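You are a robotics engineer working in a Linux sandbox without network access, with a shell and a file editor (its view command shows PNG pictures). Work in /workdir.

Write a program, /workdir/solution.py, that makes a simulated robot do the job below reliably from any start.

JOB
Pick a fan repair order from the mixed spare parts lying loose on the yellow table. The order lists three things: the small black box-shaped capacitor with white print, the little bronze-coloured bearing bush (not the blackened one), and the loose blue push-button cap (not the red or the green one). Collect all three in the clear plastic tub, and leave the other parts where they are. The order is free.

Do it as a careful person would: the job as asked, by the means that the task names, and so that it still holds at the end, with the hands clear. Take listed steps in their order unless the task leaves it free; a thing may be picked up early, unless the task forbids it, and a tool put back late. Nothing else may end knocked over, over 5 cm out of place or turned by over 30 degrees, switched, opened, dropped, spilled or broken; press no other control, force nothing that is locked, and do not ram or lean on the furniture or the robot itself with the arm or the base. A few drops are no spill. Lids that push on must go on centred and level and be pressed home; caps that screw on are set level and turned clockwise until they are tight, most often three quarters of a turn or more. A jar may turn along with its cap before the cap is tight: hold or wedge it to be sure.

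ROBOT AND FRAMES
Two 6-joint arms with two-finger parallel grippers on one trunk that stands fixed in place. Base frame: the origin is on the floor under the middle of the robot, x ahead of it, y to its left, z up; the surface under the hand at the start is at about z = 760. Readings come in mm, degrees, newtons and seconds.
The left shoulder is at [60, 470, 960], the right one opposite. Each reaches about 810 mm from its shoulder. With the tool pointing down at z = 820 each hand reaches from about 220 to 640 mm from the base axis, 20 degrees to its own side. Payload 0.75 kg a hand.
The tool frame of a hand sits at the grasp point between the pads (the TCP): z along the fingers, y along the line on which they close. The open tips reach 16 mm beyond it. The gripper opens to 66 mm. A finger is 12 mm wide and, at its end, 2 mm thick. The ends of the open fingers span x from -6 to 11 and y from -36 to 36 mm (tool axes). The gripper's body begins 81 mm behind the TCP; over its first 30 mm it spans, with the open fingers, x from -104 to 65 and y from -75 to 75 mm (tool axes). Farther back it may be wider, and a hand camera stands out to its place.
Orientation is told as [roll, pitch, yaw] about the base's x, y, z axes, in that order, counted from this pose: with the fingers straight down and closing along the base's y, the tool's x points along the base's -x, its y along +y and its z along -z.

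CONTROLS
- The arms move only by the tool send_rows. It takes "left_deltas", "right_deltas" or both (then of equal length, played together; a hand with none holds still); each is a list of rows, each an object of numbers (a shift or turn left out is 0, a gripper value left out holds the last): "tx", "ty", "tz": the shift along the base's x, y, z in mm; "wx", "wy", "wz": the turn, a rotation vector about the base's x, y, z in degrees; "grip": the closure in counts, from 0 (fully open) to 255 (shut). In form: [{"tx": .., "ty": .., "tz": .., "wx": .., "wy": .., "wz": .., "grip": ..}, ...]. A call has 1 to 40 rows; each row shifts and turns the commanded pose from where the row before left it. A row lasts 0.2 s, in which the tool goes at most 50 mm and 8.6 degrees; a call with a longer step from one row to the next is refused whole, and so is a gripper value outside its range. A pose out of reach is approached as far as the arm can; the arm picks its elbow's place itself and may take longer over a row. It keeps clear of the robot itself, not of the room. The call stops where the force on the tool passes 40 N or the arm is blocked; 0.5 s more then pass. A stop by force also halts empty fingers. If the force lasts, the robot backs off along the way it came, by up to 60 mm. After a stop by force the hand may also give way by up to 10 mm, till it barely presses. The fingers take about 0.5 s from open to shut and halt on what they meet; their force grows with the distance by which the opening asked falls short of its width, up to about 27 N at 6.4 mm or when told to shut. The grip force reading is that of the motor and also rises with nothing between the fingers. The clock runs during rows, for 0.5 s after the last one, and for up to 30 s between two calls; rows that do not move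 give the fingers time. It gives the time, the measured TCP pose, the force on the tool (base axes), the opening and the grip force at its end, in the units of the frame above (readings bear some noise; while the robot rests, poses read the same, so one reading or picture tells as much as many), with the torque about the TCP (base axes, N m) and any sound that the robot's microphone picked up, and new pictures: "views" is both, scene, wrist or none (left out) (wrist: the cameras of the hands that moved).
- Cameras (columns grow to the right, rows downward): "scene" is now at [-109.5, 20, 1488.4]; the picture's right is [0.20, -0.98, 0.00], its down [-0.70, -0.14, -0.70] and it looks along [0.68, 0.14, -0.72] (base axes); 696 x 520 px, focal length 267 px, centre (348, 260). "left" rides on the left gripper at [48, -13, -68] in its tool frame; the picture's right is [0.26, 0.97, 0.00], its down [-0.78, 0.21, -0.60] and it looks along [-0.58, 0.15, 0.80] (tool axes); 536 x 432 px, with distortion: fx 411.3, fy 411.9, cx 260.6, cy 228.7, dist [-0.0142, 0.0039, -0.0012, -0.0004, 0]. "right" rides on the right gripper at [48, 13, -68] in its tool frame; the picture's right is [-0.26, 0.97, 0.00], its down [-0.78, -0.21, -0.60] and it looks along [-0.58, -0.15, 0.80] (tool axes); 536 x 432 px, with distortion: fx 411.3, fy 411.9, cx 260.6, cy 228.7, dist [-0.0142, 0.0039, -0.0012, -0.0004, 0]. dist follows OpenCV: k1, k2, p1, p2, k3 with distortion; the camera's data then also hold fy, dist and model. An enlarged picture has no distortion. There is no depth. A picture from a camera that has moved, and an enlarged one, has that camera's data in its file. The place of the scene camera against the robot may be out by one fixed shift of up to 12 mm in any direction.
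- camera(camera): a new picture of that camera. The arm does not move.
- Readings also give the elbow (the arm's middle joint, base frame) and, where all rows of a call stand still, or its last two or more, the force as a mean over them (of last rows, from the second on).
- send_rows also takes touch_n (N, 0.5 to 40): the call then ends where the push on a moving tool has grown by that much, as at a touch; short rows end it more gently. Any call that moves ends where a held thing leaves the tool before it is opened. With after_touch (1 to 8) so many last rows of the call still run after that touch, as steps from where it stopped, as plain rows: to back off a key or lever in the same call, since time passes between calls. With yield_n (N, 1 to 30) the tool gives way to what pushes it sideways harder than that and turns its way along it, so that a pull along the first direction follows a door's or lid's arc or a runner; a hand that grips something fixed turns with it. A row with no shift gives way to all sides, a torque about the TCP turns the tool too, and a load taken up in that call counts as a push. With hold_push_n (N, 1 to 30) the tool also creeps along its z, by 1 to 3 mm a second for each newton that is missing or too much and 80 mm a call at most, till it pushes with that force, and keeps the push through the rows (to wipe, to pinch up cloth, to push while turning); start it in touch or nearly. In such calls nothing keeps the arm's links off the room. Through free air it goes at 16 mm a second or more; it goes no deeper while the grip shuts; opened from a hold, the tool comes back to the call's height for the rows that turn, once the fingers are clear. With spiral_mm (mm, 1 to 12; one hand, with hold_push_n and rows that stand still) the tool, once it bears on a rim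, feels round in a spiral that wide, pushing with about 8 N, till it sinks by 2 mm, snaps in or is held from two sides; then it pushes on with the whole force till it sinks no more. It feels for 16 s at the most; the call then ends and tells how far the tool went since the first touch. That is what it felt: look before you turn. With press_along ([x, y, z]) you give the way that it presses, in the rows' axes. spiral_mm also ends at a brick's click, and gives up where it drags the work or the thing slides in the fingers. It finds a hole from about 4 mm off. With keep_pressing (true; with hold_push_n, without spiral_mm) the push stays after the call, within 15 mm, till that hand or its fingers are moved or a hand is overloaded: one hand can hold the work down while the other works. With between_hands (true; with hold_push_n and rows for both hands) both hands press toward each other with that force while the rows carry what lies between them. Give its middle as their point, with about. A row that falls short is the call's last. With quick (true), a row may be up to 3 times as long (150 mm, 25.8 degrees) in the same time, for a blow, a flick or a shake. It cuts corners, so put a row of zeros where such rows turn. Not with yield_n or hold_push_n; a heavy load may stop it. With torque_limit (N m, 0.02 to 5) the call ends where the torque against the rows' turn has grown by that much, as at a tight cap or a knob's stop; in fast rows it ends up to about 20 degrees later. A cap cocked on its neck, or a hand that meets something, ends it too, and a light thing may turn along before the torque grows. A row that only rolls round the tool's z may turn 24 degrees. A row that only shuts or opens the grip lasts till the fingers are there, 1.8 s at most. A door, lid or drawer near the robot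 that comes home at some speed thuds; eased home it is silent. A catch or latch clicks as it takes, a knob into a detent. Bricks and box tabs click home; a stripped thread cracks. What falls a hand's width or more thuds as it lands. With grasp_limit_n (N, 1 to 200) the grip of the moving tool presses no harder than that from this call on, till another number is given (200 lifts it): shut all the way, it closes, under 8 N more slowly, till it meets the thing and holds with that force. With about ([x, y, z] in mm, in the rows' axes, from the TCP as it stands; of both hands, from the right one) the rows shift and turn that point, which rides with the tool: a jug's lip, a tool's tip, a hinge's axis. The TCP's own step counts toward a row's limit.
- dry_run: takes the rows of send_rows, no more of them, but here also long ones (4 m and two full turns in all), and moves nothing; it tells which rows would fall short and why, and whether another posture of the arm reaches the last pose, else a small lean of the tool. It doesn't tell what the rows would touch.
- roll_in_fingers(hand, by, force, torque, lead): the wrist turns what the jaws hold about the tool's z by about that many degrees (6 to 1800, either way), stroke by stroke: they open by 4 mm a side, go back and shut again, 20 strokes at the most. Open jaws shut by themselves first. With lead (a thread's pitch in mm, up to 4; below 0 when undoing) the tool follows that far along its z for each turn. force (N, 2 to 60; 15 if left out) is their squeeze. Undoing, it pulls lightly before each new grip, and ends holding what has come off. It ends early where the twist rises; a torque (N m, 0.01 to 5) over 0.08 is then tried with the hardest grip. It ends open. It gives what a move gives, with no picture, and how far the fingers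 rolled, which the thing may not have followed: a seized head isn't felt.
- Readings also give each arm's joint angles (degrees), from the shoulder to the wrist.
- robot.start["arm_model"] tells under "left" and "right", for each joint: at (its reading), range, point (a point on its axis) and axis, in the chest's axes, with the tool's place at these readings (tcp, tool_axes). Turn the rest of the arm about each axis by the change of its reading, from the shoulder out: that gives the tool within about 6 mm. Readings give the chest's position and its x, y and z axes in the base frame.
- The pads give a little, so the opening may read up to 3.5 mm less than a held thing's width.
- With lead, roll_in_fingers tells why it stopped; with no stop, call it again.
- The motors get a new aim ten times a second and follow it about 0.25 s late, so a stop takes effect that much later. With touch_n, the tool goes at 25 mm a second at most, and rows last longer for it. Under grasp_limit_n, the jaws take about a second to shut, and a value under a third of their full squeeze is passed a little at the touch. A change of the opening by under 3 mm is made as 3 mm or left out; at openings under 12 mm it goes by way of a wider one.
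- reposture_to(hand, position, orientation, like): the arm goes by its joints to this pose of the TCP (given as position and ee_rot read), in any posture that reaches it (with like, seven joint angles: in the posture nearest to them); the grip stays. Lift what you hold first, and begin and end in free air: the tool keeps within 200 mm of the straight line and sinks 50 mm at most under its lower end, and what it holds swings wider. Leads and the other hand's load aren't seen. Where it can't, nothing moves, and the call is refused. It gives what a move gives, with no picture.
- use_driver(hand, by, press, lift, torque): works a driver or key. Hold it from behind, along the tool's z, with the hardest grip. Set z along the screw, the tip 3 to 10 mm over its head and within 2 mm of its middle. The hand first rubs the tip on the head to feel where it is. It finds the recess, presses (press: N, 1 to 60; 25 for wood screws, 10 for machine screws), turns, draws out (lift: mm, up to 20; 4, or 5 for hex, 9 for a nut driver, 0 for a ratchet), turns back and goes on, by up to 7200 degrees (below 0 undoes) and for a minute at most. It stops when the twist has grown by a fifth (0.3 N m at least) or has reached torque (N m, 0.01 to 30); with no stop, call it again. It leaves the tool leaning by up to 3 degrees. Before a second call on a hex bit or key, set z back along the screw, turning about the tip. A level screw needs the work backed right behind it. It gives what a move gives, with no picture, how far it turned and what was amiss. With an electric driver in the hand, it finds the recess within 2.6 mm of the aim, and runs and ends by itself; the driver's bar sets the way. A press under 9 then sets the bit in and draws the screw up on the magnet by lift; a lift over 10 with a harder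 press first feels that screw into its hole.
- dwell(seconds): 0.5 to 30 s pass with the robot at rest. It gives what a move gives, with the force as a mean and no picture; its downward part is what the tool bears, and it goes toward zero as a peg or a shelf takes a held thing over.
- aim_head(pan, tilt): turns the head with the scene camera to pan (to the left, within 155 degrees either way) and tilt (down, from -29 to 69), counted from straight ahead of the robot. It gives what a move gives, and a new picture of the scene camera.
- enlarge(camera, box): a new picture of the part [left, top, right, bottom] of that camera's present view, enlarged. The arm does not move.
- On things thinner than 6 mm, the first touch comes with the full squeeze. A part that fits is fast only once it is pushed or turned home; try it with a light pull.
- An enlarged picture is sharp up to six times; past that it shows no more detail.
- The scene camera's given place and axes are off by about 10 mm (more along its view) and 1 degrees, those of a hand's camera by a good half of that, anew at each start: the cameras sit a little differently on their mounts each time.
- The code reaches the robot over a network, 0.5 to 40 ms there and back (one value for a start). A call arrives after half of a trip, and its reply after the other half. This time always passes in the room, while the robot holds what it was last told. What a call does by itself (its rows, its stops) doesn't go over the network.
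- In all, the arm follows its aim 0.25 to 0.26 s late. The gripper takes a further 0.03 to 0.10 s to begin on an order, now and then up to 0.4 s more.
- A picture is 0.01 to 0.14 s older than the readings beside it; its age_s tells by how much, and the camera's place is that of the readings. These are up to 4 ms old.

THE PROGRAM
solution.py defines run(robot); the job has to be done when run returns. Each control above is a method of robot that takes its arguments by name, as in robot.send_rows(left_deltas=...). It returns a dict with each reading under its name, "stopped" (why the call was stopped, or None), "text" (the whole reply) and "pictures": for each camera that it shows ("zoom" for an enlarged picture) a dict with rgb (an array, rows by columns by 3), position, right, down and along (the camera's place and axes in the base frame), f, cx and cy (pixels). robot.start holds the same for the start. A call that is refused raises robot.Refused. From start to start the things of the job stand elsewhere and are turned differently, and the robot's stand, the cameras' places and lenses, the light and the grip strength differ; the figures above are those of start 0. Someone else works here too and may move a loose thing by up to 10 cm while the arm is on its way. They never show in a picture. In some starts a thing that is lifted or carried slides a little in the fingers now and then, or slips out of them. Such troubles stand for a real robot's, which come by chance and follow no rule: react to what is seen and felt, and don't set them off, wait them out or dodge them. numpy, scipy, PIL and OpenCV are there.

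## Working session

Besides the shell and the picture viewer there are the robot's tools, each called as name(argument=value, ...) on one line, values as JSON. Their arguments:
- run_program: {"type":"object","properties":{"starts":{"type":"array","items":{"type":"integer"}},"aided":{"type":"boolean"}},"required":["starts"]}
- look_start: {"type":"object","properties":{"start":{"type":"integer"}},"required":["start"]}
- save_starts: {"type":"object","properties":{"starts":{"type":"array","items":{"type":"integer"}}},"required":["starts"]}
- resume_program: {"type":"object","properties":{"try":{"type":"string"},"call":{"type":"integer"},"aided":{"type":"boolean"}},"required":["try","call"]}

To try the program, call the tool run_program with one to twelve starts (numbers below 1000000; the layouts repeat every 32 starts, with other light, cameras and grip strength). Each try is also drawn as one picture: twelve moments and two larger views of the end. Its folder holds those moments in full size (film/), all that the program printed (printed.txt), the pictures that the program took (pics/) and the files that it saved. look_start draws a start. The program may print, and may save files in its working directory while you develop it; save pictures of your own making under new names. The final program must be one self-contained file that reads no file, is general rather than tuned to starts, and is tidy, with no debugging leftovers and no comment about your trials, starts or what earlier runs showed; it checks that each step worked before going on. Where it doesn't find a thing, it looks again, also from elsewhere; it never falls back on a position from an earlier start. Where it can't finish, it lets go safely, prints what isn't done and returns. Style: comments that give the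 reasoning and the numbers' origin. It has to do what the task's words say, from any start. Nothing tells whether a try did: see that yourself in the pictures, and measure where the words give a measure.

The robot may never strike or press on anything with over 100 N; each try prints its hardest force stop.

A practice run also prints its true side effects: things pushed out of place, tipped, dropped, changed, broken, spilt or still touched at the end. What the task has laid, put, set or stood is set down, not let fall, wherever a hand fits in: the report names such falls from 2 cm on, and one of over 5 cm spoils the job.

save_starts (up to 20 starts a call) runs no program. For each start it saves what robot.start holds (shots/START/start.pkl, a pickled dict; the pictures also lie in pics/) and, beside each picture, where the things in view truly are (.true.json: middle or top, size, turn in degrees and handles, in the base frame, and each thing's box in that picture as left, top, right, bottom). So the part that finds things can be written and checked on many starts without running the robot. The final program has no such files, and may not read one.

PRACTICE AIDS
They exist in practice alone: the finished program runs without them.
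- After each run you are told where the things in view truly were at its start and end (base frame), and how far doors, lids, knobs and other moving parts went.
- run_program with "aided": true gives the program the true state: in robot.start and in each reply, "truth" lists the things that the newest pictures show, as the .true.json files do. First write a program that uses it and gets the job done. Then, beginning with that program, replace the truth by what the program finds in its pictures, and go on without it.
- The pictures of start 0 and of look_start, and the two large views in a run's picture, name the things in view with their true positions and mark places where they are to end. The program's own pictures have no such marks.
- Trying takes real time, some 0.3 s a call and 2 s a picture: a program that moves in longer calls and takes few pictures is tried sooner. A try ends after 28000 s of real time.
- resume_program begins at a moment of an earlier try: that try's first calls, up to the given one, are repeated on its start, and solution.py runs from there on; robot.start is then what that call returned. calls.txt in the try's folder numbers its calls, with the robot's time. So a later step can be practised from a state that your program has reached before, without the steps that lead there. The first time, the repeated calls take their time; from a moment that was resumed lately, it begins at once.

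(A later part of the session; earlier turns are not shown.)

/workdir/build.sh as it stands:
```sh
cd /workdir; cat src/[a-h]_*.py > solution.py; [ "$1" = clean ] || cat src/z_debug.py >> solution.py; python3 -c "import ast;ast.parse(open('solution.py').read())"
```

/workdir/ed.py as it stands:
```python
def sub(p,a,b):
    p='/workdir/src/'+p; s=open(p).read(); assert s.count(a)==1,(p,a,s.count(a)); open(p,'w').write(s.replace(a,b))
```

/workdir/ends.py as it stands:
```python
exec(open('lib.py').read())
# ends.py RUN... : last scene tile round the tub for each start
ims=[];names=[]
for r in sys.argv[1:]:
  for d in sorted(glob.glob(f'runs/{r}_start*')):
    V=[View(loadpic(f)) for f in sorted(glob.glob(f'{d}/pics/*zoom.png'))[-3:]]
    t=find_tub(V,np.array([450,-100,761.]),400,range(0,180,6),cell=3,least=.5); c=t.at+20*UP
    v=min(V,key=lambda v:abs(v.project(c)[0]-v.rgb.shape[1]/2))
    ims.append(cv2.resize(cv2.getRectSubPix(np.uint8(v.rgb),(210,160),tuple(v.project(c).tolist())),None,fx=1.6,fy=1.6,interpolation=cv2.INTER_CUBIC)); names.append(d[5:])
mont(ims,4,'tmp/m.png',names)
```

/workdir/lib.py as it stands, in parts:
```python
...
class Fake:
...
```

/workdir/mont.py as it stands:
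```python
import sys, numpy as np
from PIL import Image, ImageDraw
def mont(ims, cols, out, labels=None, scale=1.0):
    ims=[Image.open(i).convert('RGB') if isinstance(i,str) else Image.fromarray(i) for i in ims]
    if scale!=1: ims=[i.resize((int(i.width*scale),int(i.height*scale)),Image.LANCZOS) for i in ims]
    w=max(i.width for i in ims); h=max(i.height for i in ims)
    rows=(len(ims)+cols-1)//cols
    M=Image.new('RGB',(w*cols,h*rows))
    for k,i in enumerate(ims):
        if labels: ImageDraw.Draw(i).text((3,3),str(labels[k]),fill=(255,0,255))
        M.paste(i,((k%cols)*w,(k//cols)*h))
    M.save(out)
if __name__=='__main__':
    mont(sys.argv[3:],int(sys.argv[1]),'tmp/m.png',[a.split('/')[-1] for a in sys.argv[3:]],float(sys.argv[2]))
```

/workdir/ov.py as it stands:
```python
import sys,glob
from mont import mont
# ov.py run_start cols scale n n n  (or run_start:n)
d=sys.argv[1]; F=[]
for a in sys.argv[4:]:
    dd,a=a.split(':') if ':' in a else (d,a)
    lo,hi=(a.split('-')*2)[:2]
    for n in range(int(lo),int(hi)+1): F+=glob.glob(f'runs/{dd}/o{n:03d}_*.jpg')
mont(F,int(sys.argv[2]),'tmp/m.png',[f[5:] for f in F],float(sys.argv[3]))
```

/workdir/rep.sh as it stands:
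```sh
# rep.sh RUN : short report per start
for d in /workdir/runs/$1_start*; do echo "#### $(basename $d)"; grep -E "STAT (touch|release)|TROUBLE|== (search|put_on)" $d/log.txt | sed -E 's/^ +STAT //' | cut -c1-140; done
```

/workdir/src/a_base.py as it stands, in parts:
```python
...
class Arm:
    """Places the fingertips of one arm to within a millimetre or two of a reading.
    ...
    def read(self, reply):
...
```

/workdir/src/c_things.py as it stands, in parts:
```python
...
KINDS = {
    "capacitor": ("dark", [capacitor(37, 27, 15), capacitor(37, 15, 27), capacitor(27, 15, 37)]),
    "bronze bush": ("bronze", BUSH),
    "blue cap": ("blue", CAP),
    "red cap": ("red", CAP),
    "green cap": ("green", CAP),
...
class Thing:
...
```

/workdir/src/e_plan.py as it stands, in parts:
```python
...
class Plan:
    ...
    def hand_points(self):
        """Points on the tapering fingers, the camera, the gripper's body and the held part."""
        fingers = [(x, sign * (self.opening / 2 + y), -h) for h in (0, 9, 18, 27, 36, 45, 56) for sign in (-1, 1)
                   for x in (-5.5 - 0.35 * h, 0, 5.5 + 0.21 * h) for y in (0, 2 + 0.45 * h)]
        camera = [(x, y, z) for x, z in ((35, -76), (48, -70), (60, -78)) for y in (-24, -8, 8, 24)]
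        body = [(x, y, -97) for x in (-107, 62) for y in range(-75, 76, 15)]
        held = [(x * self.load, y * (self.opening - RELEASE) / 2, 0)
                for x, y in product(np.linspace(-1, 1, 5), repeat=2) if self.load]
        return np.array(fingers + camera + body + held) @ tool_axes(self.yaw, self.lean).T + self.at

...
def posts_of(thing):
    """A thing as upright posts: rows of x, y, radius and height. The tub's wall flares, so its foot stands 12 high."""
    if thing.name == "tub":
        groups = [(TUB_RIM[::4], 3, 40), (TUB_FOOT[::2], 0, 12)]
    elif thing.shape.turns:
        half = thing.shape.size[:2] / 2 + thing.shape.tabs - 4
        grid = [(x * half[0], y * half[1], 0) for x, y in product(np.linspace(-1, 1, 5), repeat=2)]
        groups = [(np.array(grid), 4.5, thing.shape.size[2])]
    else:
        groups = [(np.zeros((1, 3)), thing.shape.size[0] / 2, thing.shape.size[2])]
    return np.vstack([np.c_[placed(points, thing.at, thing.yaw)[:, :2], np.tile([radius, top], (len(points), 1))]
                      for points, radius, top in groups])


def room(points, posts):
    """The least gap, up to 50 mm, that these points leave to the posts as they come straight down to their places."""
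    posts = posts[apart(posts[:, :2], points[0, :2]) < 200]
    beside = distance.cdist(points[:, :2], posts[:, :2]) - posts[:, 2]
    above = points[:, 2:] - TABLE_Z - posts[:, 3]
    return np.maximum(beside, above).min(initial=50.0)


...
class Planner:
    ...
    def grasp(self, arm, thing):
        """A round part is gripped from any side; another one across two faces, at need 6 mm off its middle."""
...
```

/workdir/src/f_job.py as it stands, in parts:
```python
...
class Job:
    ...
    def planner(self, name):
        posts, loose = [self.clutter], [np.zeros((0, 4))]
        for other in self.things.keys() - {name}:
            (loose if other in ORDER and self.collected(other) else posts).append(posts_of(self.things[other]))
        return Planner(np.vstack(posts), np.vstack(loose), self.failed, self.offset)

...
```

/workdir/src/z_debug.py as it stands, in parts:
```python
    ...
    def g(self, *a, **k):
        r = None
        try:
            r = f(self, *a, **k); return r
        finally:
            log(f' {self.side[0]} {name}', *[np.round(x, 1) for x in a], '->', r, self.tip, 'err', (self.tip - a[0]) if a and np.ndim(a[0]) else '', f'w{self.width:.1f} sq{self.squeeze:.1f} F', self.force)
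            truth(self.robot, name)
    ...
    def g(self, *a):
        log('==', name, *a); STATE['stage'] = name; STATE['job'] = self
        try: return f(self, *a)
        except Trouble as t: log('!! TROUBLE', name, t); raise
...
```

run_program(starts=[3,13,5,21], aided=true)

```text
start 3: the program ran to its end; ended at 668 s after 633 calls; force stops 0; side effects: parts tub was pushed out of place; picture: runs/017_start3/film.png
truly, at the start (base frame, mm): run capacitor middle [305.0, -164.0, 767.0], turned 156.0 degrees; parts tub middle [416.0, -161.0, 780.0], turned 177.0 degrees; bronze bearing bush middle [354.0, 175.0, 765.0], turned -167.0 degrees; spare key cap middle [312.0, -21.0, 769.0], turned -157.0 degrees; blackened worn bush middle [275.0, 130.0, 765.0], turned -90.0 degrees; guard nut middle [430.0, 150.0, 766.0], turned -90.0 degrees; spare key cap middle [255.0, -170.0, 769.0], turned -90.0 degrees; spare key cap middle [395.0, -290.0, 769.0], turned -90.0 degrees; spinner knob middle [390.0, -400.0, 773.0], turned -90.0 degrees
truly, at the end (base frame, mm): run capacitor middle [356.0, -126.0, 781.0], turned 73.0 degrees; parts tub middle [356.0, -68.0, 780.0], turned 154.0 degrees; bronze bearing bush middle [365.0, -146.0, 771.0], turned -116.0 degrees; spare key cap middle [316.0, 3.0, 767.0], turned -117.0 degrees; spinner knob middle [390.0, -400.0, 773.0], turned -90.0 degrees; spare key cap middle [395.0, -290.0, 769.0], turned -90.0 degrees; socket switch middle [544.0, 322.0, 794.0], turned to -12.0 degrees (shut -12.0, open 12.0); spare key cap middle [255.0, -170.0, 769.0], turned -90.0 degrees; guard nut middle [430.0, 150.0, 766.0], turned -90.0 degrees; blackened worn bush middle [275.0, 130.0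, 765.0], turned -90.0 degrees; ring clasp middle [585.0, -605.0, 764.0], turned to 50.0 degrees (shut 0.0, open 70.0)
truly, parts that move: socket switch turns from -12 (shut) to 12 (open) degrees: -12 at the start, -12 to -12 on the way, -12 at the end; ring clasp turns from 0 (shut) to 70 (open) degrees: 50 at the start, 50 to 50 on the way, 50 at the end; tilt knob turns from -180 (shut) to 90 (open) degrees: -0 at the start, -0 to -0 on the way, -0 at the end; fan motor turns from -15 (shut) to 23 (open) degrees: 20.2 at the start, 20.2 to 20.2 on the way, 20.2 at the end
Looking again: injected slip
Looking again: injected slip
Looking again: stopped in row 3 (right hand): the held thing left the tool; the commanded pose is now the measured one
Looking again: injected slip
Looking again: the tub is not where it was
Looking again: the tub is not where it was
Looking again: the tub is not where it was
Looking again: the tub is not where it was
Looking again: the tub is not in view
Looking again: the tub is not where it was
Looking again: the tub is not where it was
Looking again: the tub is not where it was
Looking again: the tub is not in view
Not done. Not seen in the tub: blue cap

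start 13: the program ran to its end; ended at 344 s after 337 calls; force stops 0; side effects: none; picture: runs/017_start13/film.png
truly, at the start (base frame, mm): run capacitor middle [348.0, -159.0, 767.0], turned 147.0 degrees; parts tub middle [530.0, 40.0, 780.0], turned 37.0 degrees; spare key cap middle [300.0, 10.0, 769.0], turned 148.0 degrees; spare key cap middle [355.0, -70.0, 769.0], turned -90.0 degrees; blackened worn bush middle [375.0, 230.0, 765.0], turned -90.0 degrees; spare key cap middle [495.0, -190.0, 769.0], turned -90.0 degrees; spinner knob middle [490.0, -300.0, 773.0], turned -90.0 degrees; guard nut middle [530.0, 250.0, 766.0], turned -90.0 degrees; left table drawer middle [490.0, 215.0, 658.0], slid to 0.0 (shut 0.0, open 340.0)
truly, at the end (base frame, mm): run capacitor middle [535.0, 23.0, 771.0], turned 146.0 degrees; parts tub middle [532.0, 38.0, 780.0], turned 37.0 degrees; bronze bearing bush middle [511.0, 74.0, 769.0], turned -21.0 degrees; spare key cap middle [497.0, 54.0, 771.0], turned -160.0 degrees; blackened worn bush middle [375.0, 230.0, 765.0], turned -90.0 degrees; spinner knob middle [490.0, -300.0, 773.0], turned -90.0 degrees; guard nut middle [530.0, 250.0, 766.0], turned -90.0 degrees; socket switch middle [645.0, 422.0, 794.0], turned to -12.0 degrees (shut -12.0, open 12.0); right table drawer middle [490.0, -330.0, 658.0], slid to 0.0 (shut 0.0, open 340.0); spare key cap middle [355.0, -70.0, 769.0], turned -90.0 degrees; left table drawer middle [490.0, 215.0, 658.0], slid to 0.0 (shut 0.0, open 340.0); ring clasp middle [685.0, -505.0, 764.0], turned to 50.0 degrees (shut 0.0, open 70.0)
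truly, parts that move: left table drawer slides from 0 (shut) to 340 (open) mm: 0 at the start, 0 to 0 on the way, 0 at the end; socket switch turns from -12 (shut) to 12 (open) degrees: -12 at the start, -12 to -12 on the way, -12 at the end; right table drawer slides from 0 (shut) to 340 (open) mm: 0 at the start, 0 to 0 on the way, 0 at the end; ring clasp turns from 0 (shut) to 70 (open) degrees: 50 at the start, 50 to 50 on the way, 50 at the end; tilt knob turns from -180 (shut) to 90 (open) degrees: -0 at the start, -0 to -0 on the way, -0 at the end; high speed button slides from 0 (shut) to 7 (open) mm: -0 at the start, -0 to -0 on the way, -0 at the end; medium speed button slides from 0 (shut) to 7 (open) mm: -0 at the start, -0 to -0 on the way, -0 at the end; low speed button slides from 0 (shut) to 7 (open) mm: -0 at the start, -0 to -0 on the way, -0 at the end
Looking again: the capacitor is not where it was
Looking again: injected slip
Looking again: stopped in row 6 (right hand): the held thing left the tool; the commanded pose is now the measured one
Looking again: injected slip
Looking again: injected slip
All three parts are in the tub.

start 5: the program ran to its end; ended at 243 s after 247 calls; force stops 0; side effects: none; picture: runs/017_start5/film.png
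truly, at the start (base frame, mm): run capacitor middle [421.0, -247.0, 767.0], turned -80.0 degrees; parts tub middle [437.0, -82.0, 780.0], turned -169.0 degrees; bronze bearing bush middle [345.0, 95.0, 765.0], turned -80.0 degrees; spare key cap middle [341.0, 11.0, 769.0], turned 83.0 degrees; blackened worn bush middle [275.0, 130.0, 765.0], turned -90.0 degrees; spare key cap middle [395.0, -290.0, 769.0], turned -90.0 degrees; guard nut middle [430.0, 150.0, 766.0], turned -90.0 degrees; spare key cap middle [255.0, -170.0, 769.0], turned -90.0 degrees; spinner knob middle [390.0, -400.0, 773.0], turned -90.0 degrees; socket switch middle [545.0, 322.0, 794.0], turned to -12.0 degrees (shut -12.0, open 12.0)
truly, at the end (base frame, mm): run capacitor middle [433.0, -64.0, 771.0], turned -39.0 degrees; parts tub middle [437.0, -82.0, 780.0], turned -169.0 degrees; bronze bearing bush middle [464.0, -106.0, 769.0], turned -30.0 degrees; spare key cap middle [366.0, -24.0, 809.0], turned 56.0 degrees; spinner knob middle [390.0, -400.0, 773.0], turned -90.0 degrees; spare key cap middle [395.0, -290.0, 769.0], turned -90.0 degrees; socket switch middle [545.0, 322.0, 794.0], turned to -12.0 degrees (shut -12.0, open 12.0); spare key cap middle [255.0, -170.0, 769.0], turned -90.0 degrees; guard nut middle [430.0, 150.0, 766.0], turned -90.0 degrees; blackened worn bush middle [275.0, 130.0, 765.0], turned -90.0 degrees; ring clasp middle [585.0, -605.0, 764.0], turned to 50.0 degrees (shut 0.0, open 70.0)
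truly, parts that move: socket switch turns from -12 (shut) to 12 (open) degrees: -12 at the start, -12 to -12 on the way, -12 at the end; ring clasp turns from 0 (shut) to 70 (open) degrees: 50 at the start, 50 to 50 on the way, 50 at the end; motor shaft turns from 0 (shut) to 360 (open) degrees: 0 at the start, 0 to 0 on the way, 0 at the end; tilt knob turns from -180 (shut) to 90 (open) degrees: -0 at the start, -0 to -0 on the way, -0 at the end; fan motor turns from -15 (shut) to 23 (open) degrees: 20.2 at the start, 20.2 to 20.2 on the way, 20.2 at the end; high speed button slides from 0 (shut) to 7 (open) mm: -0 at the start, -0 to -0 on the way, -0 at the end; medium speed button slides from 0 (shut) to 7 (open) mm: -0 at the start, -0 to -0 on the way, -0 at the end; low speed button slides from 0 (shut) to 7 (open) mm: -0 at the start, -0 to -0 on the way, -0 at the end
Looking again: injected slip
Looking again: the capacitor is not where it was
Looking again: injected slip
Looking again: injected slip
All three parts are in the tub.

start 21: the program ran to its end; ended at 297 s after 300 calls; force stops 0; side effects: none; picture: runs/017_start21/film.png
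truly, at the start (base frame, mm): run capacitor middle [395.0, -153.0, 767.0], turned -49.0 degrees; parts tub middle [498.0, 45.0, 780.0], turned 10.0 degrees; bronze bearing bush middle [344.0, 158.0, 765.0], turned 27.0 degrees; spare key cap middle [364.0, 62.0, 769.0], turned -56.0 degrees; spare key cap middle [305.0, -20.0, 769.0], turned -90.0 degrees; spare key cap middle [445.0, -140.0, 769.0], turned -90.0 degrees; spinner knob middle [440.0, -250.0, 773.0], turned -90.0 degrees; blackened worn bush middle [325.0, 280.0, 765.0], turned -90.0 degrees; guard nut middle [480.0, 300.0, 766.0], turned -90.0 degrees; right table drawer middle [440.0, -280.0, 658.0], slid to 0.0 (shut 0.0, open 340.0); left table drawer middle [440.0, 265.0, 658.0], slid to 0.0 (shut 0.0, open 340.0)
truly, at the end (base frame, mm): run capacitor middle [504.0, 60.0, 771.0], turned -19.0 degrees; parts tub middle [501.0, 42.0, 780.0], turned 10.0 degrees; bronze bearing bush middle [533.0, 4.0, 771.0], turned -45.0 degrees; spare key cap middle [515.0, 26.0, 771.0], turned 112.0 degrees; blackened worn bush middle [325.0, 280.0, 765.0], turned -90.0 degrees; spinner knob middle [440.0, -250.0, 773.0], turned -90.0 degrees; guard nut middle [480.0, 300.0, 766.0], turned -90.0 degrees; socket switch middle [595.0, 472.0, 794.0], turned to -12.0 degrees (shut -12.0, open 12.0); spare key cap middle [445.0, -140.0, 769.0], turned -90.0 degrees; right table drawer middle [440.0, -280.0, 658.0], slid to 0.0 (shut 0.0, open 340.0); left table drawer middle [440.0, 265.0, 658.0], slid to 0.0 (shut 0.0, open 340.0); ring clasp middle [635.0, -455.0, 764.0], turned to 50.0 degrees (shut 0.0, open 70.0); spare key cap middle [305.0, -20.0, 769.0], turned -90.0 degrees
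truly, parts that move: right table drawer slides from 0 (shut) to 340 (open) mm: 0 at the start, 0 to 0 on the way, 0 at the end; left table drawer slides from 0 (shut) to 340 (open) mm: 0 at the start, 0 to 0 on the way, 0 at the end; socket switch turns from -12 (shut) to 12 (open) degrees: -12 at the start, -12 to -12 on the way, -12 at the end; ring clasp turns from 0 (shut) to 70 (open) degrees: 50 at the start, 50 to 50 on the way, 50 at the end; tilt knob turns from -180 (shut) to 90 (open) degrees: -0 at the start, -0 to -0 on the way, -0 at the end; motor shaft turns from 0 (shut) to 360 (open) degrees: 0 at the start, 0 to 0 on the way, 0 at the end
Looking again: injected slip
Looking again: injected slip
Looking again: injected slip
All three parts are in the tub.
```

```bash
cd /workdir && sh build.sh; sh rep.sh 017 | cut -c1-120; python3 ends.py 017
```

```text
#### 017_start13
!! TROUBLE pick the capacitor is not where it was
touch capacitor z 761.5 lean -1 off [-2.2  0. ] m1.02
== put_on_table [ 60.  470.  959.8] 520
!! TROUBLE put_on_table injected slip
!! TROUBLE deliver injected slip
touch capacitor z 761.1 lean -0 off [-3.5  1.2] m1.01
!! TROUBLE pick stopped in row 6 (right hand): the held thing left the tool; the commanded pose is now the measured one
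touch capacitor z 764.4 lean 14 off [-4.2 -0.6] m1.08
release capacitor z 779.4 lean 35 plan z 774 
touch bronze bush z 759.7 lean -1 off [-1.8 -0.6] m0.95
release bronze bush z 823.0 lean 2 plan z 761 
!! TROUBLE deliver injected slip
touch bronze bush z 759.8 lean 0 off [-2.  -0.8] m0.96
release bronze bush z 766.7 lean 13 plan z 761 
touch blue cap z 759.7 lean -0 off [-0.5  1. ] m0.83
release blue cap z 823.1 lean 4 plan z 761 
!! TROUBLE deliver injected slip
touch blue cap z 762.2 lean 30 off [-5.5 -0.3] m0.81
release blue cap z 769.7 lean 14 plan z 761 
#### 017_start21
touch capacitor z 763.2 lean 0 off [-1.2 -1.9] m0.98
== put_on_table [ 60.1 470.1 960. ] 520
!! TROUBLE put_on_table injected slip
!! TROUBLE deliver injected slip
touch capacitor z 765.6 lean 35 off [-10.8   3.9] m0.92
release capacitor z 772.7 lean 15 plan z 761 
touch bronze bush z 759.4 lean -1 off [-1.1 -0.3] m0.94
release bronze bush z 824.7 lean 9 plan z 761 
!! TROUBLE deliver injected slip
touch bronze bush z 762.1 lean 14 off [-4.8  2.6] m0.91
release bronze bush z 768.1 lean 30 plan z 761 
touch blue cap z 759.2 lean -0 off [-1.5 -0.2] m0.75
release blue cap z 821.8 lean 3 plan z 761 
!! TROUBLE deliver injected slip
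touch blue cap z 761.2 lean 14 off [-3.5 -0.1] m0.88
release blue cap z 765.8 lean 24 plan z 761 
#### 017_start3
touch capacitor z 761.1 lean -0 off [-1.3  2.8] m1.03
release capacitor z 822.3 lean -0 plan z 761 
!! TROUBLE deliver injected slip
touch capacitor z 762.2 lean -0 off [-3.8  0. ] m0.59
release capacitor z 766.6 lean 0 plan z 761 
touch bronze bush z 761.4 lean -1 off [-0.7  1.1] m0.96
== put_on_table [  59.9 -470.   960. ] 520
!! TROUBLE put_on_table injected slip
!! TROUBLE deliver injected slip
touch bronze bush z 765.0 lean 35 off [-2.6 -1.6] m0.92
!! TROUBLE pick stopped in row 3 (right hand): the held thing left the tool; the commanded pose is now the measured one
release bronze bush z 773.4 lean 5 plan z 761 
touch blue cap z 762.1 lean -1 off [-1.  -0.9] m0.95
release blue cap z 820.7 lean -0 plan z 761 
!! TROUBLE deliver injected slip
touch blue cap z 764.7 lean -1 off [1.3 2.8] m0.62
!! TROUBLE deliver the tub is not where it was
== put_on_table [ 59.9 470.  960. ] 520
touch blue cap z 764.0 lean 0 off [-3.1 -1.4] m0.93
!! TROUBLE deliver the tub is not where it was
!! TROUBLE deliver the tub is not where it was
== put_on_table [ 59.9 470.  960. ] 520
== search
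touch blue cap z 764.0 lean 0 off [-1.9 -0.7] m0.93
!! TROUBLE deliver the tub is not where it was
!! TROUBLE deliver the tub is not in view
== put_on_table [ 59.9 470.  960. ] 520
== search
touch blue cap z 764.2 lean 0 off [-1.8  1. ] m0.59
!! TROUBLE deliver the tub is not where it was
!! TROUBLE deliver the tub is not where it was
== put_on_table [ 59.9 470.  960. ] 520
== search
touch blue cap z 763.9 lean -1 off [0.  1.5] m0.58
!! TROUBLE deliver the tub is not where it was
!! TROUBLE deliver the tub is not in view
== put_on_table [ 59.9 470.  960. ] 520
#### 017_start5
touch capacitor z 761.1 lean -1 off [-2.4 -1.6] m0.72
release capacitor z 821.3 lean -1 plan z 761 
!! TROUBLE deliver injected slip
!! TROUBLE pick the capacitor is not where it was
touch capacitor z 761.4 lean -0 off [-2.5 -1.5] m0.70
release capacitor z 766.2 lean 3 plan z 761 
touch bronze bush z 766.5 lean 26 off [-4.8 -0.1] m0.90
release bronze bush z 828.9 lean 18 plan z 761 
!! TROUBLE deliver injected slip
touch bronze bush z 763.8 lean 14 off [-1.4 -0.5] m0.93
release bronze bush z 767.6 lean 3 plan z 761 
touch blue cap z 763.0 lean 7 off [-0.5  0.7] m0.85
release blue cap z 823.6 lean 5 plan z 761 
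!! TROUBLE deliver injected slip
```

```bash
cd /workdir && awk '/FAULT drop blue/{p=1} p' runs/017_start3/log.txt | grep -vE "jump" | cut -c1-250 | sed -n 6,85p
```

```text
!! TROUBLE deliver injected slip
== make_way
 r go [ 332.7 -174.7  931. ] 63.4 -1.9 -> None [ 332.8 -173.5  930. ] err [ 0.1  1.2 -1. ] w0.0 sq17.8 F [11.5 12.9 -0.7]
 r go [ 330. -400.  990.] 0 0 -> None [ 331.5 -398.8  990. ] err [1.5 1.2 0. ] w0.0 sq18.3 F [14.2  3.5  2.3]
      . [ 329.5 -399.8  988.1] w66.0 F [ 5.2 -0.2  6.6] lead [ 0.1 -0.3 -0.1 -0.2  0.   0.1]
 r open_to 66 -> None [ 329.5 -399.8  988.1] err  w66.0 sq0.1 F [ 5.2 -0.2  6.6]
== survey
   rec #48 ['blue ca [335.2 -97.8] y175 m0.95 ODD', 'red cap [ 235.9 -167.7] y0 m0.93', 'guard n [411.1 147.4] y0 m0.91', 'knob [ 363.5 -394.3] y0 m0.91', 'green c [ 371.  -286.8] y0 m0.91', 'bronze  [ 403.3 -123.8] y0 m0.88', 'capacit [ 389.3 -168.8
== pick blue cap
  plan left c89 at [ 402.1 -143.6  761. ] yaw -86 lean 45 open 25 room 3.2 loose 1.0
  plan right c18 at [ 409.5 -152.1  761. ] yaw 17 lean 5 open 25 room 10.3 loose 3.2
  plan None
  plan right c54 at [335.2 -97.2 761. ] yaw 85 lean 7 open 36 room 1.6 loose 26.5
 r go [ 347.8 -139.6  886. ] 84.9 7 -> None [ 349.1 -140.6  884.8] err [ 1.3 -1.  -1.2] w66.0 sq0.0 F [-10.1 -12.8  -0.2]
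 r go [ 349.1 -124.9  851. ] 84.9 7 -> None [ 350.  -125.3  851.3] err [ 0.9 -0.4  0.3] w66.0 sq0.0 F [ -9.9 -11.9   1.4]
   #49 ['bronze  [ 421.5 -119.1] y0 m0.94', 'guard n [430.8 168.9] y0 m0.94', 'blue ca [352.5 -94.2] y177 m0.87 ODD', 'blacken [268.  156.1] y0 m0.84', 'capacit [ 399.8 -164.3] y109 m0.68 ODD', 'knob [429.2 153.7] y0 m0.63']
  plan right c55 at [ 334.9 -103.8  761. ] yaw 87 lean 0 open 36 room 3.5 loose 25.8
      . [ 350.5 -122.7  850.4] w35.6 F [-10.5 -13.8  -0.5] lead [ 0.1 -0.4 -0.6  0.1  0.1 -0.1]
 r open_to 36.0 -> None [ 350.5 -122.7  850.4] err  w35.6 sq0.0 F [-10.5 -13.8  -0.5]
 r go [ 351.7 -109.2  816. ] 87.1 0 -> None [ 352.5 -111.   815.3] err [ 0.8 -1.8 -0.7] w35.6 sq0.1 F [-11.3 -14.3   0.4]
   rec #50 ['green c [ 371.  -286.7] y0 m0.92', 'blue ca [335.  -97.7] y174 m0.91 ODD', 'red cap [ 236.1 -167.6] y0 m0.90', 'guard n [411.3 147.8] y0 m0.86', 'knob [ 363.7 -394.9] y0 m0.85', 'blacken [257.9 129. ] y0 m0.75', 'tub [ 392. -159.] y178 m
   #51 ['blue ca [351.7 -96.8] y176 m0.89 ODD']
 r go [ 351.4 -102.8  785.4] 87.1 0 -> None [ 351.8 -103.   785. ] err [ 0.5 -0.2 -0.4] w35.6 sq0.0 F [ -9.9 -13.5   4.1]
   #52 ['blue ca [353.4 -98.7] y172 m0.92 ODD']
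      . [ 353.3 -103.1  784.4] w35.6 F [-5.  -4.7 -0.8] lead [-0.2 -1.  -0.3 -0.2  0.2  0.2]
      . [ 352.7 -104.5  784.9] w35.6 F [-8.2 -8.3  1.4] lead [-0.2 -0.7 -0.3 -0.1  0.2  0.1]
 r align [ 353.1 -104.7  761. ] -> None [ 352.7 -104.5  784.9] err [-0.4  0.1 23.9] w35.6 sq0.0 F [-8.2 -8.3  1.4]
      . [ 353.3 -104.4  781.6] w35.6 F [-7.4 -7.5  4.3] lead [-0.2 -0.4 -0.3 -0.1 -0.1  0.1]
      . [ 353.  -105.2  778.5] w35.6 F [-6.2 -6.5  4.3] lead [-0.1 -0.4 -0.3 -0.2 -0.4  0. ]
      . [ 353.  -105.5  775. ] w35.6 F [-7.9 -7.7  3.9] lead [-0.1 -0.4 -0.3 -0.2 -0.4  0.1]
      . [ 353.9 -106.   771.5] w35.6 F [ -9.1 -10.1   4. ] lead [ 0.  -0.4 -0.3 -0.2 -0.3  0.1]
      . [ 353.8 -106.5  768.9] w35.6 F [-6.6 -7.7  5.6] lead [ 0.1 -0.4 -0.2 -0.2 -0.5  0.1]
      . [ 354. -106.  766.] w35.6 F [-6.3 -8.1  5.2] lead [ 0.1 -0.3 -0.2 -0.2 -0.4  0.1]
      . [ 354.3 -105.7  764.6] w35.6 F [-5.6 -8.   7.3] lead [ 0.2 -0.2 -0.1 -0.2 -0.6  0.1]
      . [ 354.9 -105.2  764.5] w35.4 F [-5.1 -8.  10.4] lead [ 0.3  0.1 -0.2 -0.1 -0.5 -0.1]
      . [ 354.8 -104.7  764.7] w35.6 F [-2.7 -5.5  4.1] lead [ 0.1 -0.8 -0.2  0.2 -0.5 -0.2]
 r lower [ 353.1 -104.7  747. ] -> True [ 354.8 -104.7  764.7] err [ 1.7 -0.  17.7] w35.6 sq0.2 F [-2.7 -5.5  4.1]
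   #53 ['blue ca [354.5 -99.1] y171 m0.92 ODD']
  STAT touch blue cap z 764.7 lean -1 off [1.3 2.8] m0.62
      . [ 355.4 -102.8  765. ] w21.6 F [-2.4 -4.1  3.2] lead [-0.  -0.9  0.   0.3 -0.3 -0.2]
  STAT width blue cap 21.6
 r go [ 355.4 -102.8  819. ] 86.7 -0.6 -> None [ 355.2 -102.4  816.3] err [-0.2  0.3 -2.7] w20.0 sq15.3 F [-1.3 -2.6 -9.9]
== deliver
  plan left c74 at [ 380.4 -110.   761. ] yaw -61 lean 35 open 29 room 0.1 loose 9.4
  plan right c20 at [ 409.5 -152.1  761. ] yaw 17 lean 10 open 29 room 13.5 loose 1.4
 r go [ 427.7 -153.   825. ] 17.3 10 -> None [ 426.5 -152.6  822.8] err [-1.3  0.4 -2.2] w20.0 sq15.5 F [13.  11.9 -5.3]
   tub [ 529.7 -231.8  770. ] y182 m0.45 #54
!! TROUBLE deliver the tub is not where it was
== make_way
  plan right c4 at [ 420. -450.  761.] yaw -22 lean 0 open 29 room 36.4 loose 50.0
 r go [ 451.  -458.6  824.9] -21.8 0 -> None [ 452.4 -456.6  824.2] err [ 1.3  2.  -0.7] w20.0 sq16.1 F [-14.4  -0.3  -0.4]
== survey
   rec #57 ['red cap [ 235.9 -167.7] y0 m0.93', 'guard n [411.1 147.4] y0 m0.92', 'knob [ 363.6 -394.3] y0 m0.92', 'green c [ 371.  -286.8] y0 m0.91', 'capacit [ 347.1 -529.6] y1 m0.85', 'blue ca [ 478.3 -492.9] y79 m0.84 ODD', 'blacken [258.2 129.4]
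== deliver
== put_on_table [ 59.9 470.  960. ] 520
  plan right c0 at [285.  15. 761.] yaw 65 lean 0 open 29 room 50.0 loose 50.0
 r go [316.    6.4 823. ] 65.1 0 -> None [314.4   5.  819.2] err [-1.6 -1.4 -3.8] w20.0 sq15.6 F [-12.2 -22.1   0.1]
      . [316.6   9.1 821.2] w20.0 F [ -5.6 -10.5   1.4] lead [-0.  -0.8 -1.   0.  -0.  -0.2]
      . [316.5   8.3 822.9] w20.0 F [ -6.3 -11.8   0.7] lead [-0.1 -0.8 -0.6  0.   0.2 -0.1]
      . [315.2   7.3 823.9] w20.0 F [-13.  -21.5  -1.2] lead [-0.2 -0.8 -0.3 -0.1  0.  -0.1]
      . [314.8   6.2 824. ] w20.0 F [ -6.5 -10.4  -1. ] lead [-0.3 -0.8 -0.3 -0.1  0.1 -0. ]
 r align [316.    6.4 761. ] -> None [314.8   6.2 824. ] err [-1.2 -0.2 63. ] w20.0 sq16.4 F [ -6.5 -10.4  -1. ]
      . [315.6   6.4 821.7] w20.0 F [-2.8 -4.1  2.8] lead [-0.2 -0.3 -0.2 -0.1 -0.3 -0.1]
      . [316.1   6.3 820. ] w20.0 F [0.  2.7 4.6] lead [-0.2 -0.2 -0.2 -0.  -0.3 -0.1]
      . [316.7   6.9 817.3] w20.0 F [1.3 4.5 5.8] lead [-0.2 -0.1 -0.4 -0.   0.1 -0.1]
      . [316.3   5.7 812.6] w20.0 F [ -7.8 -13.    2.8] lead [-0.2 -0.4 -0.4 -0.  -0.4 -0.1]
      . [316.3   5.5 808.9] w20.0 F [ -8.  -13.4   2.5] lead [-0.2 -0.5 -0.3  0.  -0.4 -0.1]
      . [317.5   7.7 807.8] w20.0 F [1.3 1.9 5.1] lead [-0.1 -0.2 -0.3 -0.   0.  -0. ]
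      . [316.1   5.4 801.6] w20.0 F [ -7.9 -14.4   2. ] lead [-0.1 -0.7 -0.1 -0.1 -0.5 -0. ]
      . [316.6   6.  798.3] w20.0 F [4.4 5.9 5.2] lead [-0.1 -0.  -0.7  0.   0.4 -0.1]
      . [316.3   5.9 792.4] w20.0 F [ -7.6 -12.5   3. ] lead [-0.1 -0.6 -0.4 -0.1 -0.4 -0. ]
      . [316.8   6.2 787.6] w20.0 F [-11.3 -24.3   1.4] lead [-0.1 -0.6 -0.4  0.  -0.1 -0.1]
      . [317.2   7.  785.4] w20.0 F [-0.2  0.9  4.3] lead [-0.  -0.3 -0.2  0.  -0.2 -0.1]
      . [317.7   7.3 783.6] w20.0 F [4.3 5.4 4.6] lead [ 0.  -0.1 -0.4  0.   0.1 -0. ]
      . [316.9   6.9 781.4] w20.0 F [-1.2 -1.7  5.7] lead [ 0.  -0.1 -0.4 -0.1  0.   0. ]
      . [316.6   6.4 778.5] w20.0 F [-5.6 -9.8  5.7] lead [ 0.  -0.1 -0.4 -0.1 -0.3 -0. ]
      . [317.    7.5 777.1] w20.2 F [0.3 0.3 6.7] lead [ 0.1 -0.  -0.5 -0.1 -0.  -0. ]
      . [316.3   7.1 773.8] w20.6 F [ -5.1 -10.2   5.8] lead [ 0.  -0.  -0.5 -0.1 -0.2 -0.1]
      . [316.6   6.7 769.6] w20.8 F [-11.6 -21.2   4. ] lead [-0.  -0.4 -0.2  0.2 -0.4 -0.1]
      . [316.5   6.4 767.5] w21.0 F [ -7.  -12.9   6.4] lead [-0.  -0.3 -0.2  0.2 -0.5 -0.2]
```

```bash
cd /workdir; tail -3 solution.py | cut -c1-100; python3 ov.py 017_start3 3 1.0 47 49 52 53 54 55 && echo ok
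```

```text
        except Trouble as t: log('!! TROUBLE', name, t); raise
    setattr(Job, name, g)
for n in ('pick', 'deliver', 'survey', 'search', 'make_way', 'put_on_table'): stage(n)
ok
```

View /workdir/tmp/m.png

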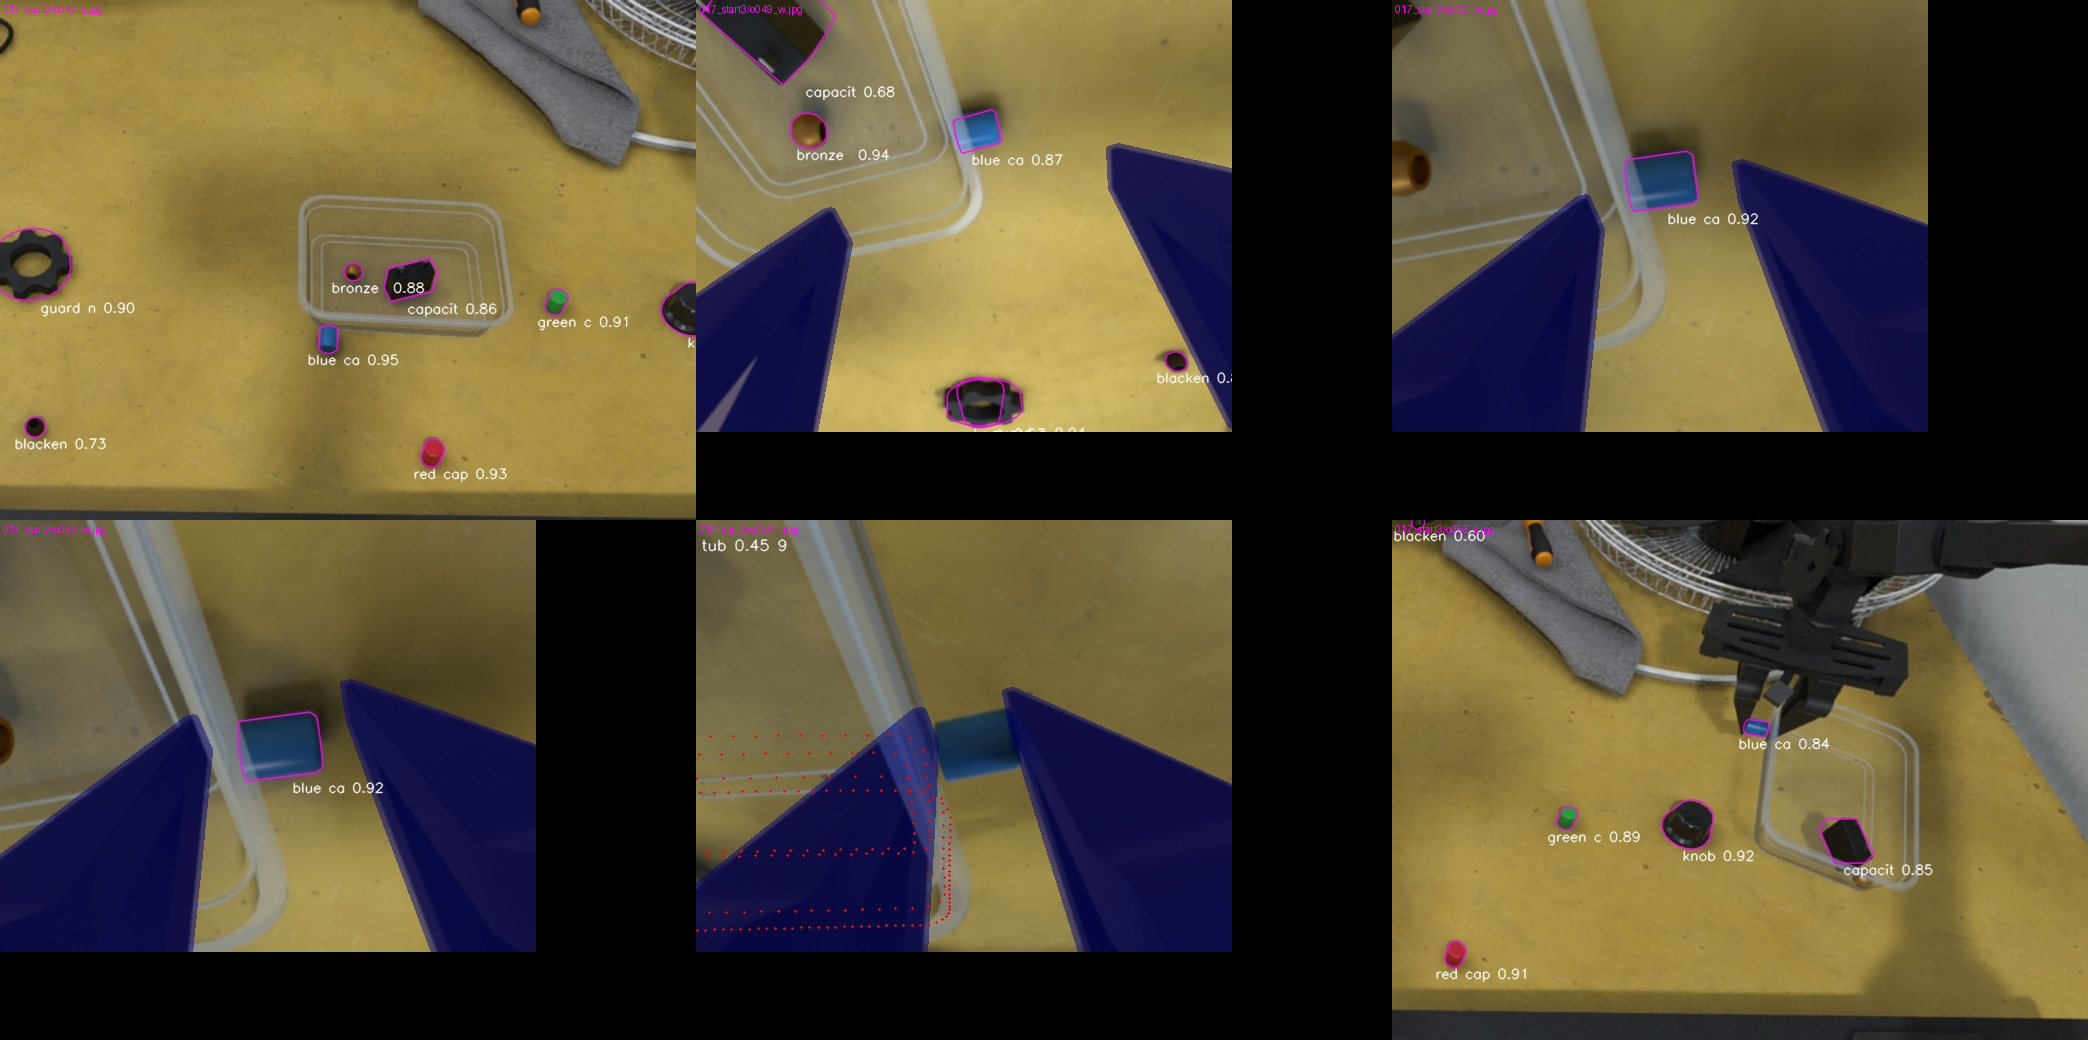

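```bash
cd /workdir && python3 - <<'EOF'
from ed import sub
sub('e_plan.py','''        """Points on the tapering fingers, the camera, the gripper's body and the held part."""
''','''        """Points on the tapering fingers, the camera, the gripper's body and the held part.

        The line between the fingertips counts too: what crosses it, such as the tub's wall, would be gripped as well.
        """
''')
sub('e_plan.py','''        camera = [(x, y, z) for x, z in''','''        between = [(0, y * self.opening, 0) for y in np.linspace(-0.5, 0.5, 21)]
        camera = [(x, y, z) for x, z in''')
sub('e_plan.py','''fingers + camera + body + held''','''fingers + between + camera + body + held''')
sub('e_plan.py','''TUB_RIM[::4]''','''TUB_RIM[::3]''')
EOF
cat > t20.py <<'EOF'
exec(open('lib.py').read())
R=Fake(pickle.load(open('shots/3/start.pkl','rb'))); J=Job.__new__(Job); J.arms=arms=[Arm(R,k) for k in ('left','right')]; J.clutter=np.zeros((0,4)); J.failed=[]; J.offset=np.zeros(3)
for name,k in (('blue cap',0),('blue cap',1),('bronze bush',0),('capacitor',0)):
  for yaw in ((0,45,90) if KINDS[name][1][k].turns else (0,)):
    out=[]
    for d in (58,62,66,70,74,78,82,86):
        J.things=T={'tub':Thing('tub',np.array([420,-160,761.]),0,None,1),name:Thing(name,np.array([420-d,-140,761.]),yaw,KINDS[name][1][k],1)}
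        pl=J.planner(name); g=min(filter(None,[pl.grasp(a,T[name]) for a in arms]),key=lambda p:p.cost,default=None)
        out.append(f'{d}:'+(f'y{g.yaw:.0f} l{g.lean} r{room(g.hand_points(),pl.posts):.0f}' if g else '--'))
    print(name,k,yaw,' | '.join(out))
EOF
python3 t20.py; python3 t17.py 6
```

```text
blue cap 0 0 58:-- | 62:-- | 66:-- | 70:y4 l25 r1 | 74:y4 l25 r5 | 78:y4 l20 r8 | 82:y5 l20 r11 | 86:y5 l14 r11
blue cap 1 0 58:-- | 62:y0 l20 r0 | 66:y-0 l20 r4 | 70:y0 l20 r8 | 74:y0 l20 r6 | 78:y0 l20 r10 | 82:y0 l14 r10 | 86:y0 l14 r14
blue cap 1 45 58:-- | 62:-- | 66:-- | 70:-- | 74:-- | 78:y45 l35 r2 | 82:y45 l35 r6 | 86:y45 l35 r5
blue cap 1 90 58:-- | 62:y0 l20 r0 | 66:y-0 l20 r4 | 70:y0 l20 r8 | 74:y0 l20 r6 | 78:y0 l20 r10 | 82:y0 l14 r10 | 86:y0 l14 r14
bronze bush 0 0 58:-- | 62:-- | 66:-- | 70:y4 l25 r1 | 74:y4 l25 r5 | 78:y4 l20 r8 | 82:y5 l20 r11 | 86:y5 l14 r11
capacitor 0 0 58:-- | 62:y0 l20 r0 | 66:y-0 l20 r4 | 70:y0 l20 r8 | 74:y0 l20 r6 | 78:y0 l20 r10 | 82:y0 l14 r10 | 86:y0 l14 r14
capacitor 0 45 58:-- | 62:-- | 66:-- | 70:-- | 74:-- | 78:-- | 82:-- | 86:y-45 l35 r2
capacitor 0 90 58:-- | 62:y0 l20 r0 | 66:y-0 l20 r4 | 70:y0 l20 r8 | 74:y0 l20 r6 | 78:y0 l20 r10 | 82:y0 l14 r10 | 86:y0 l14 r14
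222
2 tub capacitor [ 437. -218.] 78 green cap (1, 0, np.float64(50.0)) (80, 40, 13, np.float64(3.6)) 727
9 tub capacitor [ 523. -162.] 52 green cap (3, 7, np.float64(26.0)) (88, 50, 0, np.float64(1.8)) 749
13 tub capacitor [ 348. -159.] 55 red cap (0, 0, np.float64(47.5)) (73, 40, 13, np.float64(4.8)) 716
31 bronze bush bronze bush [390.  25.] 3 tub (46, 20, np.float64(2.5)) 0 555
```

```bash
cd /workdir && sh build.sh && grep -c FAULT solution.py; cp -r src src_v3b
```

```text
0
```

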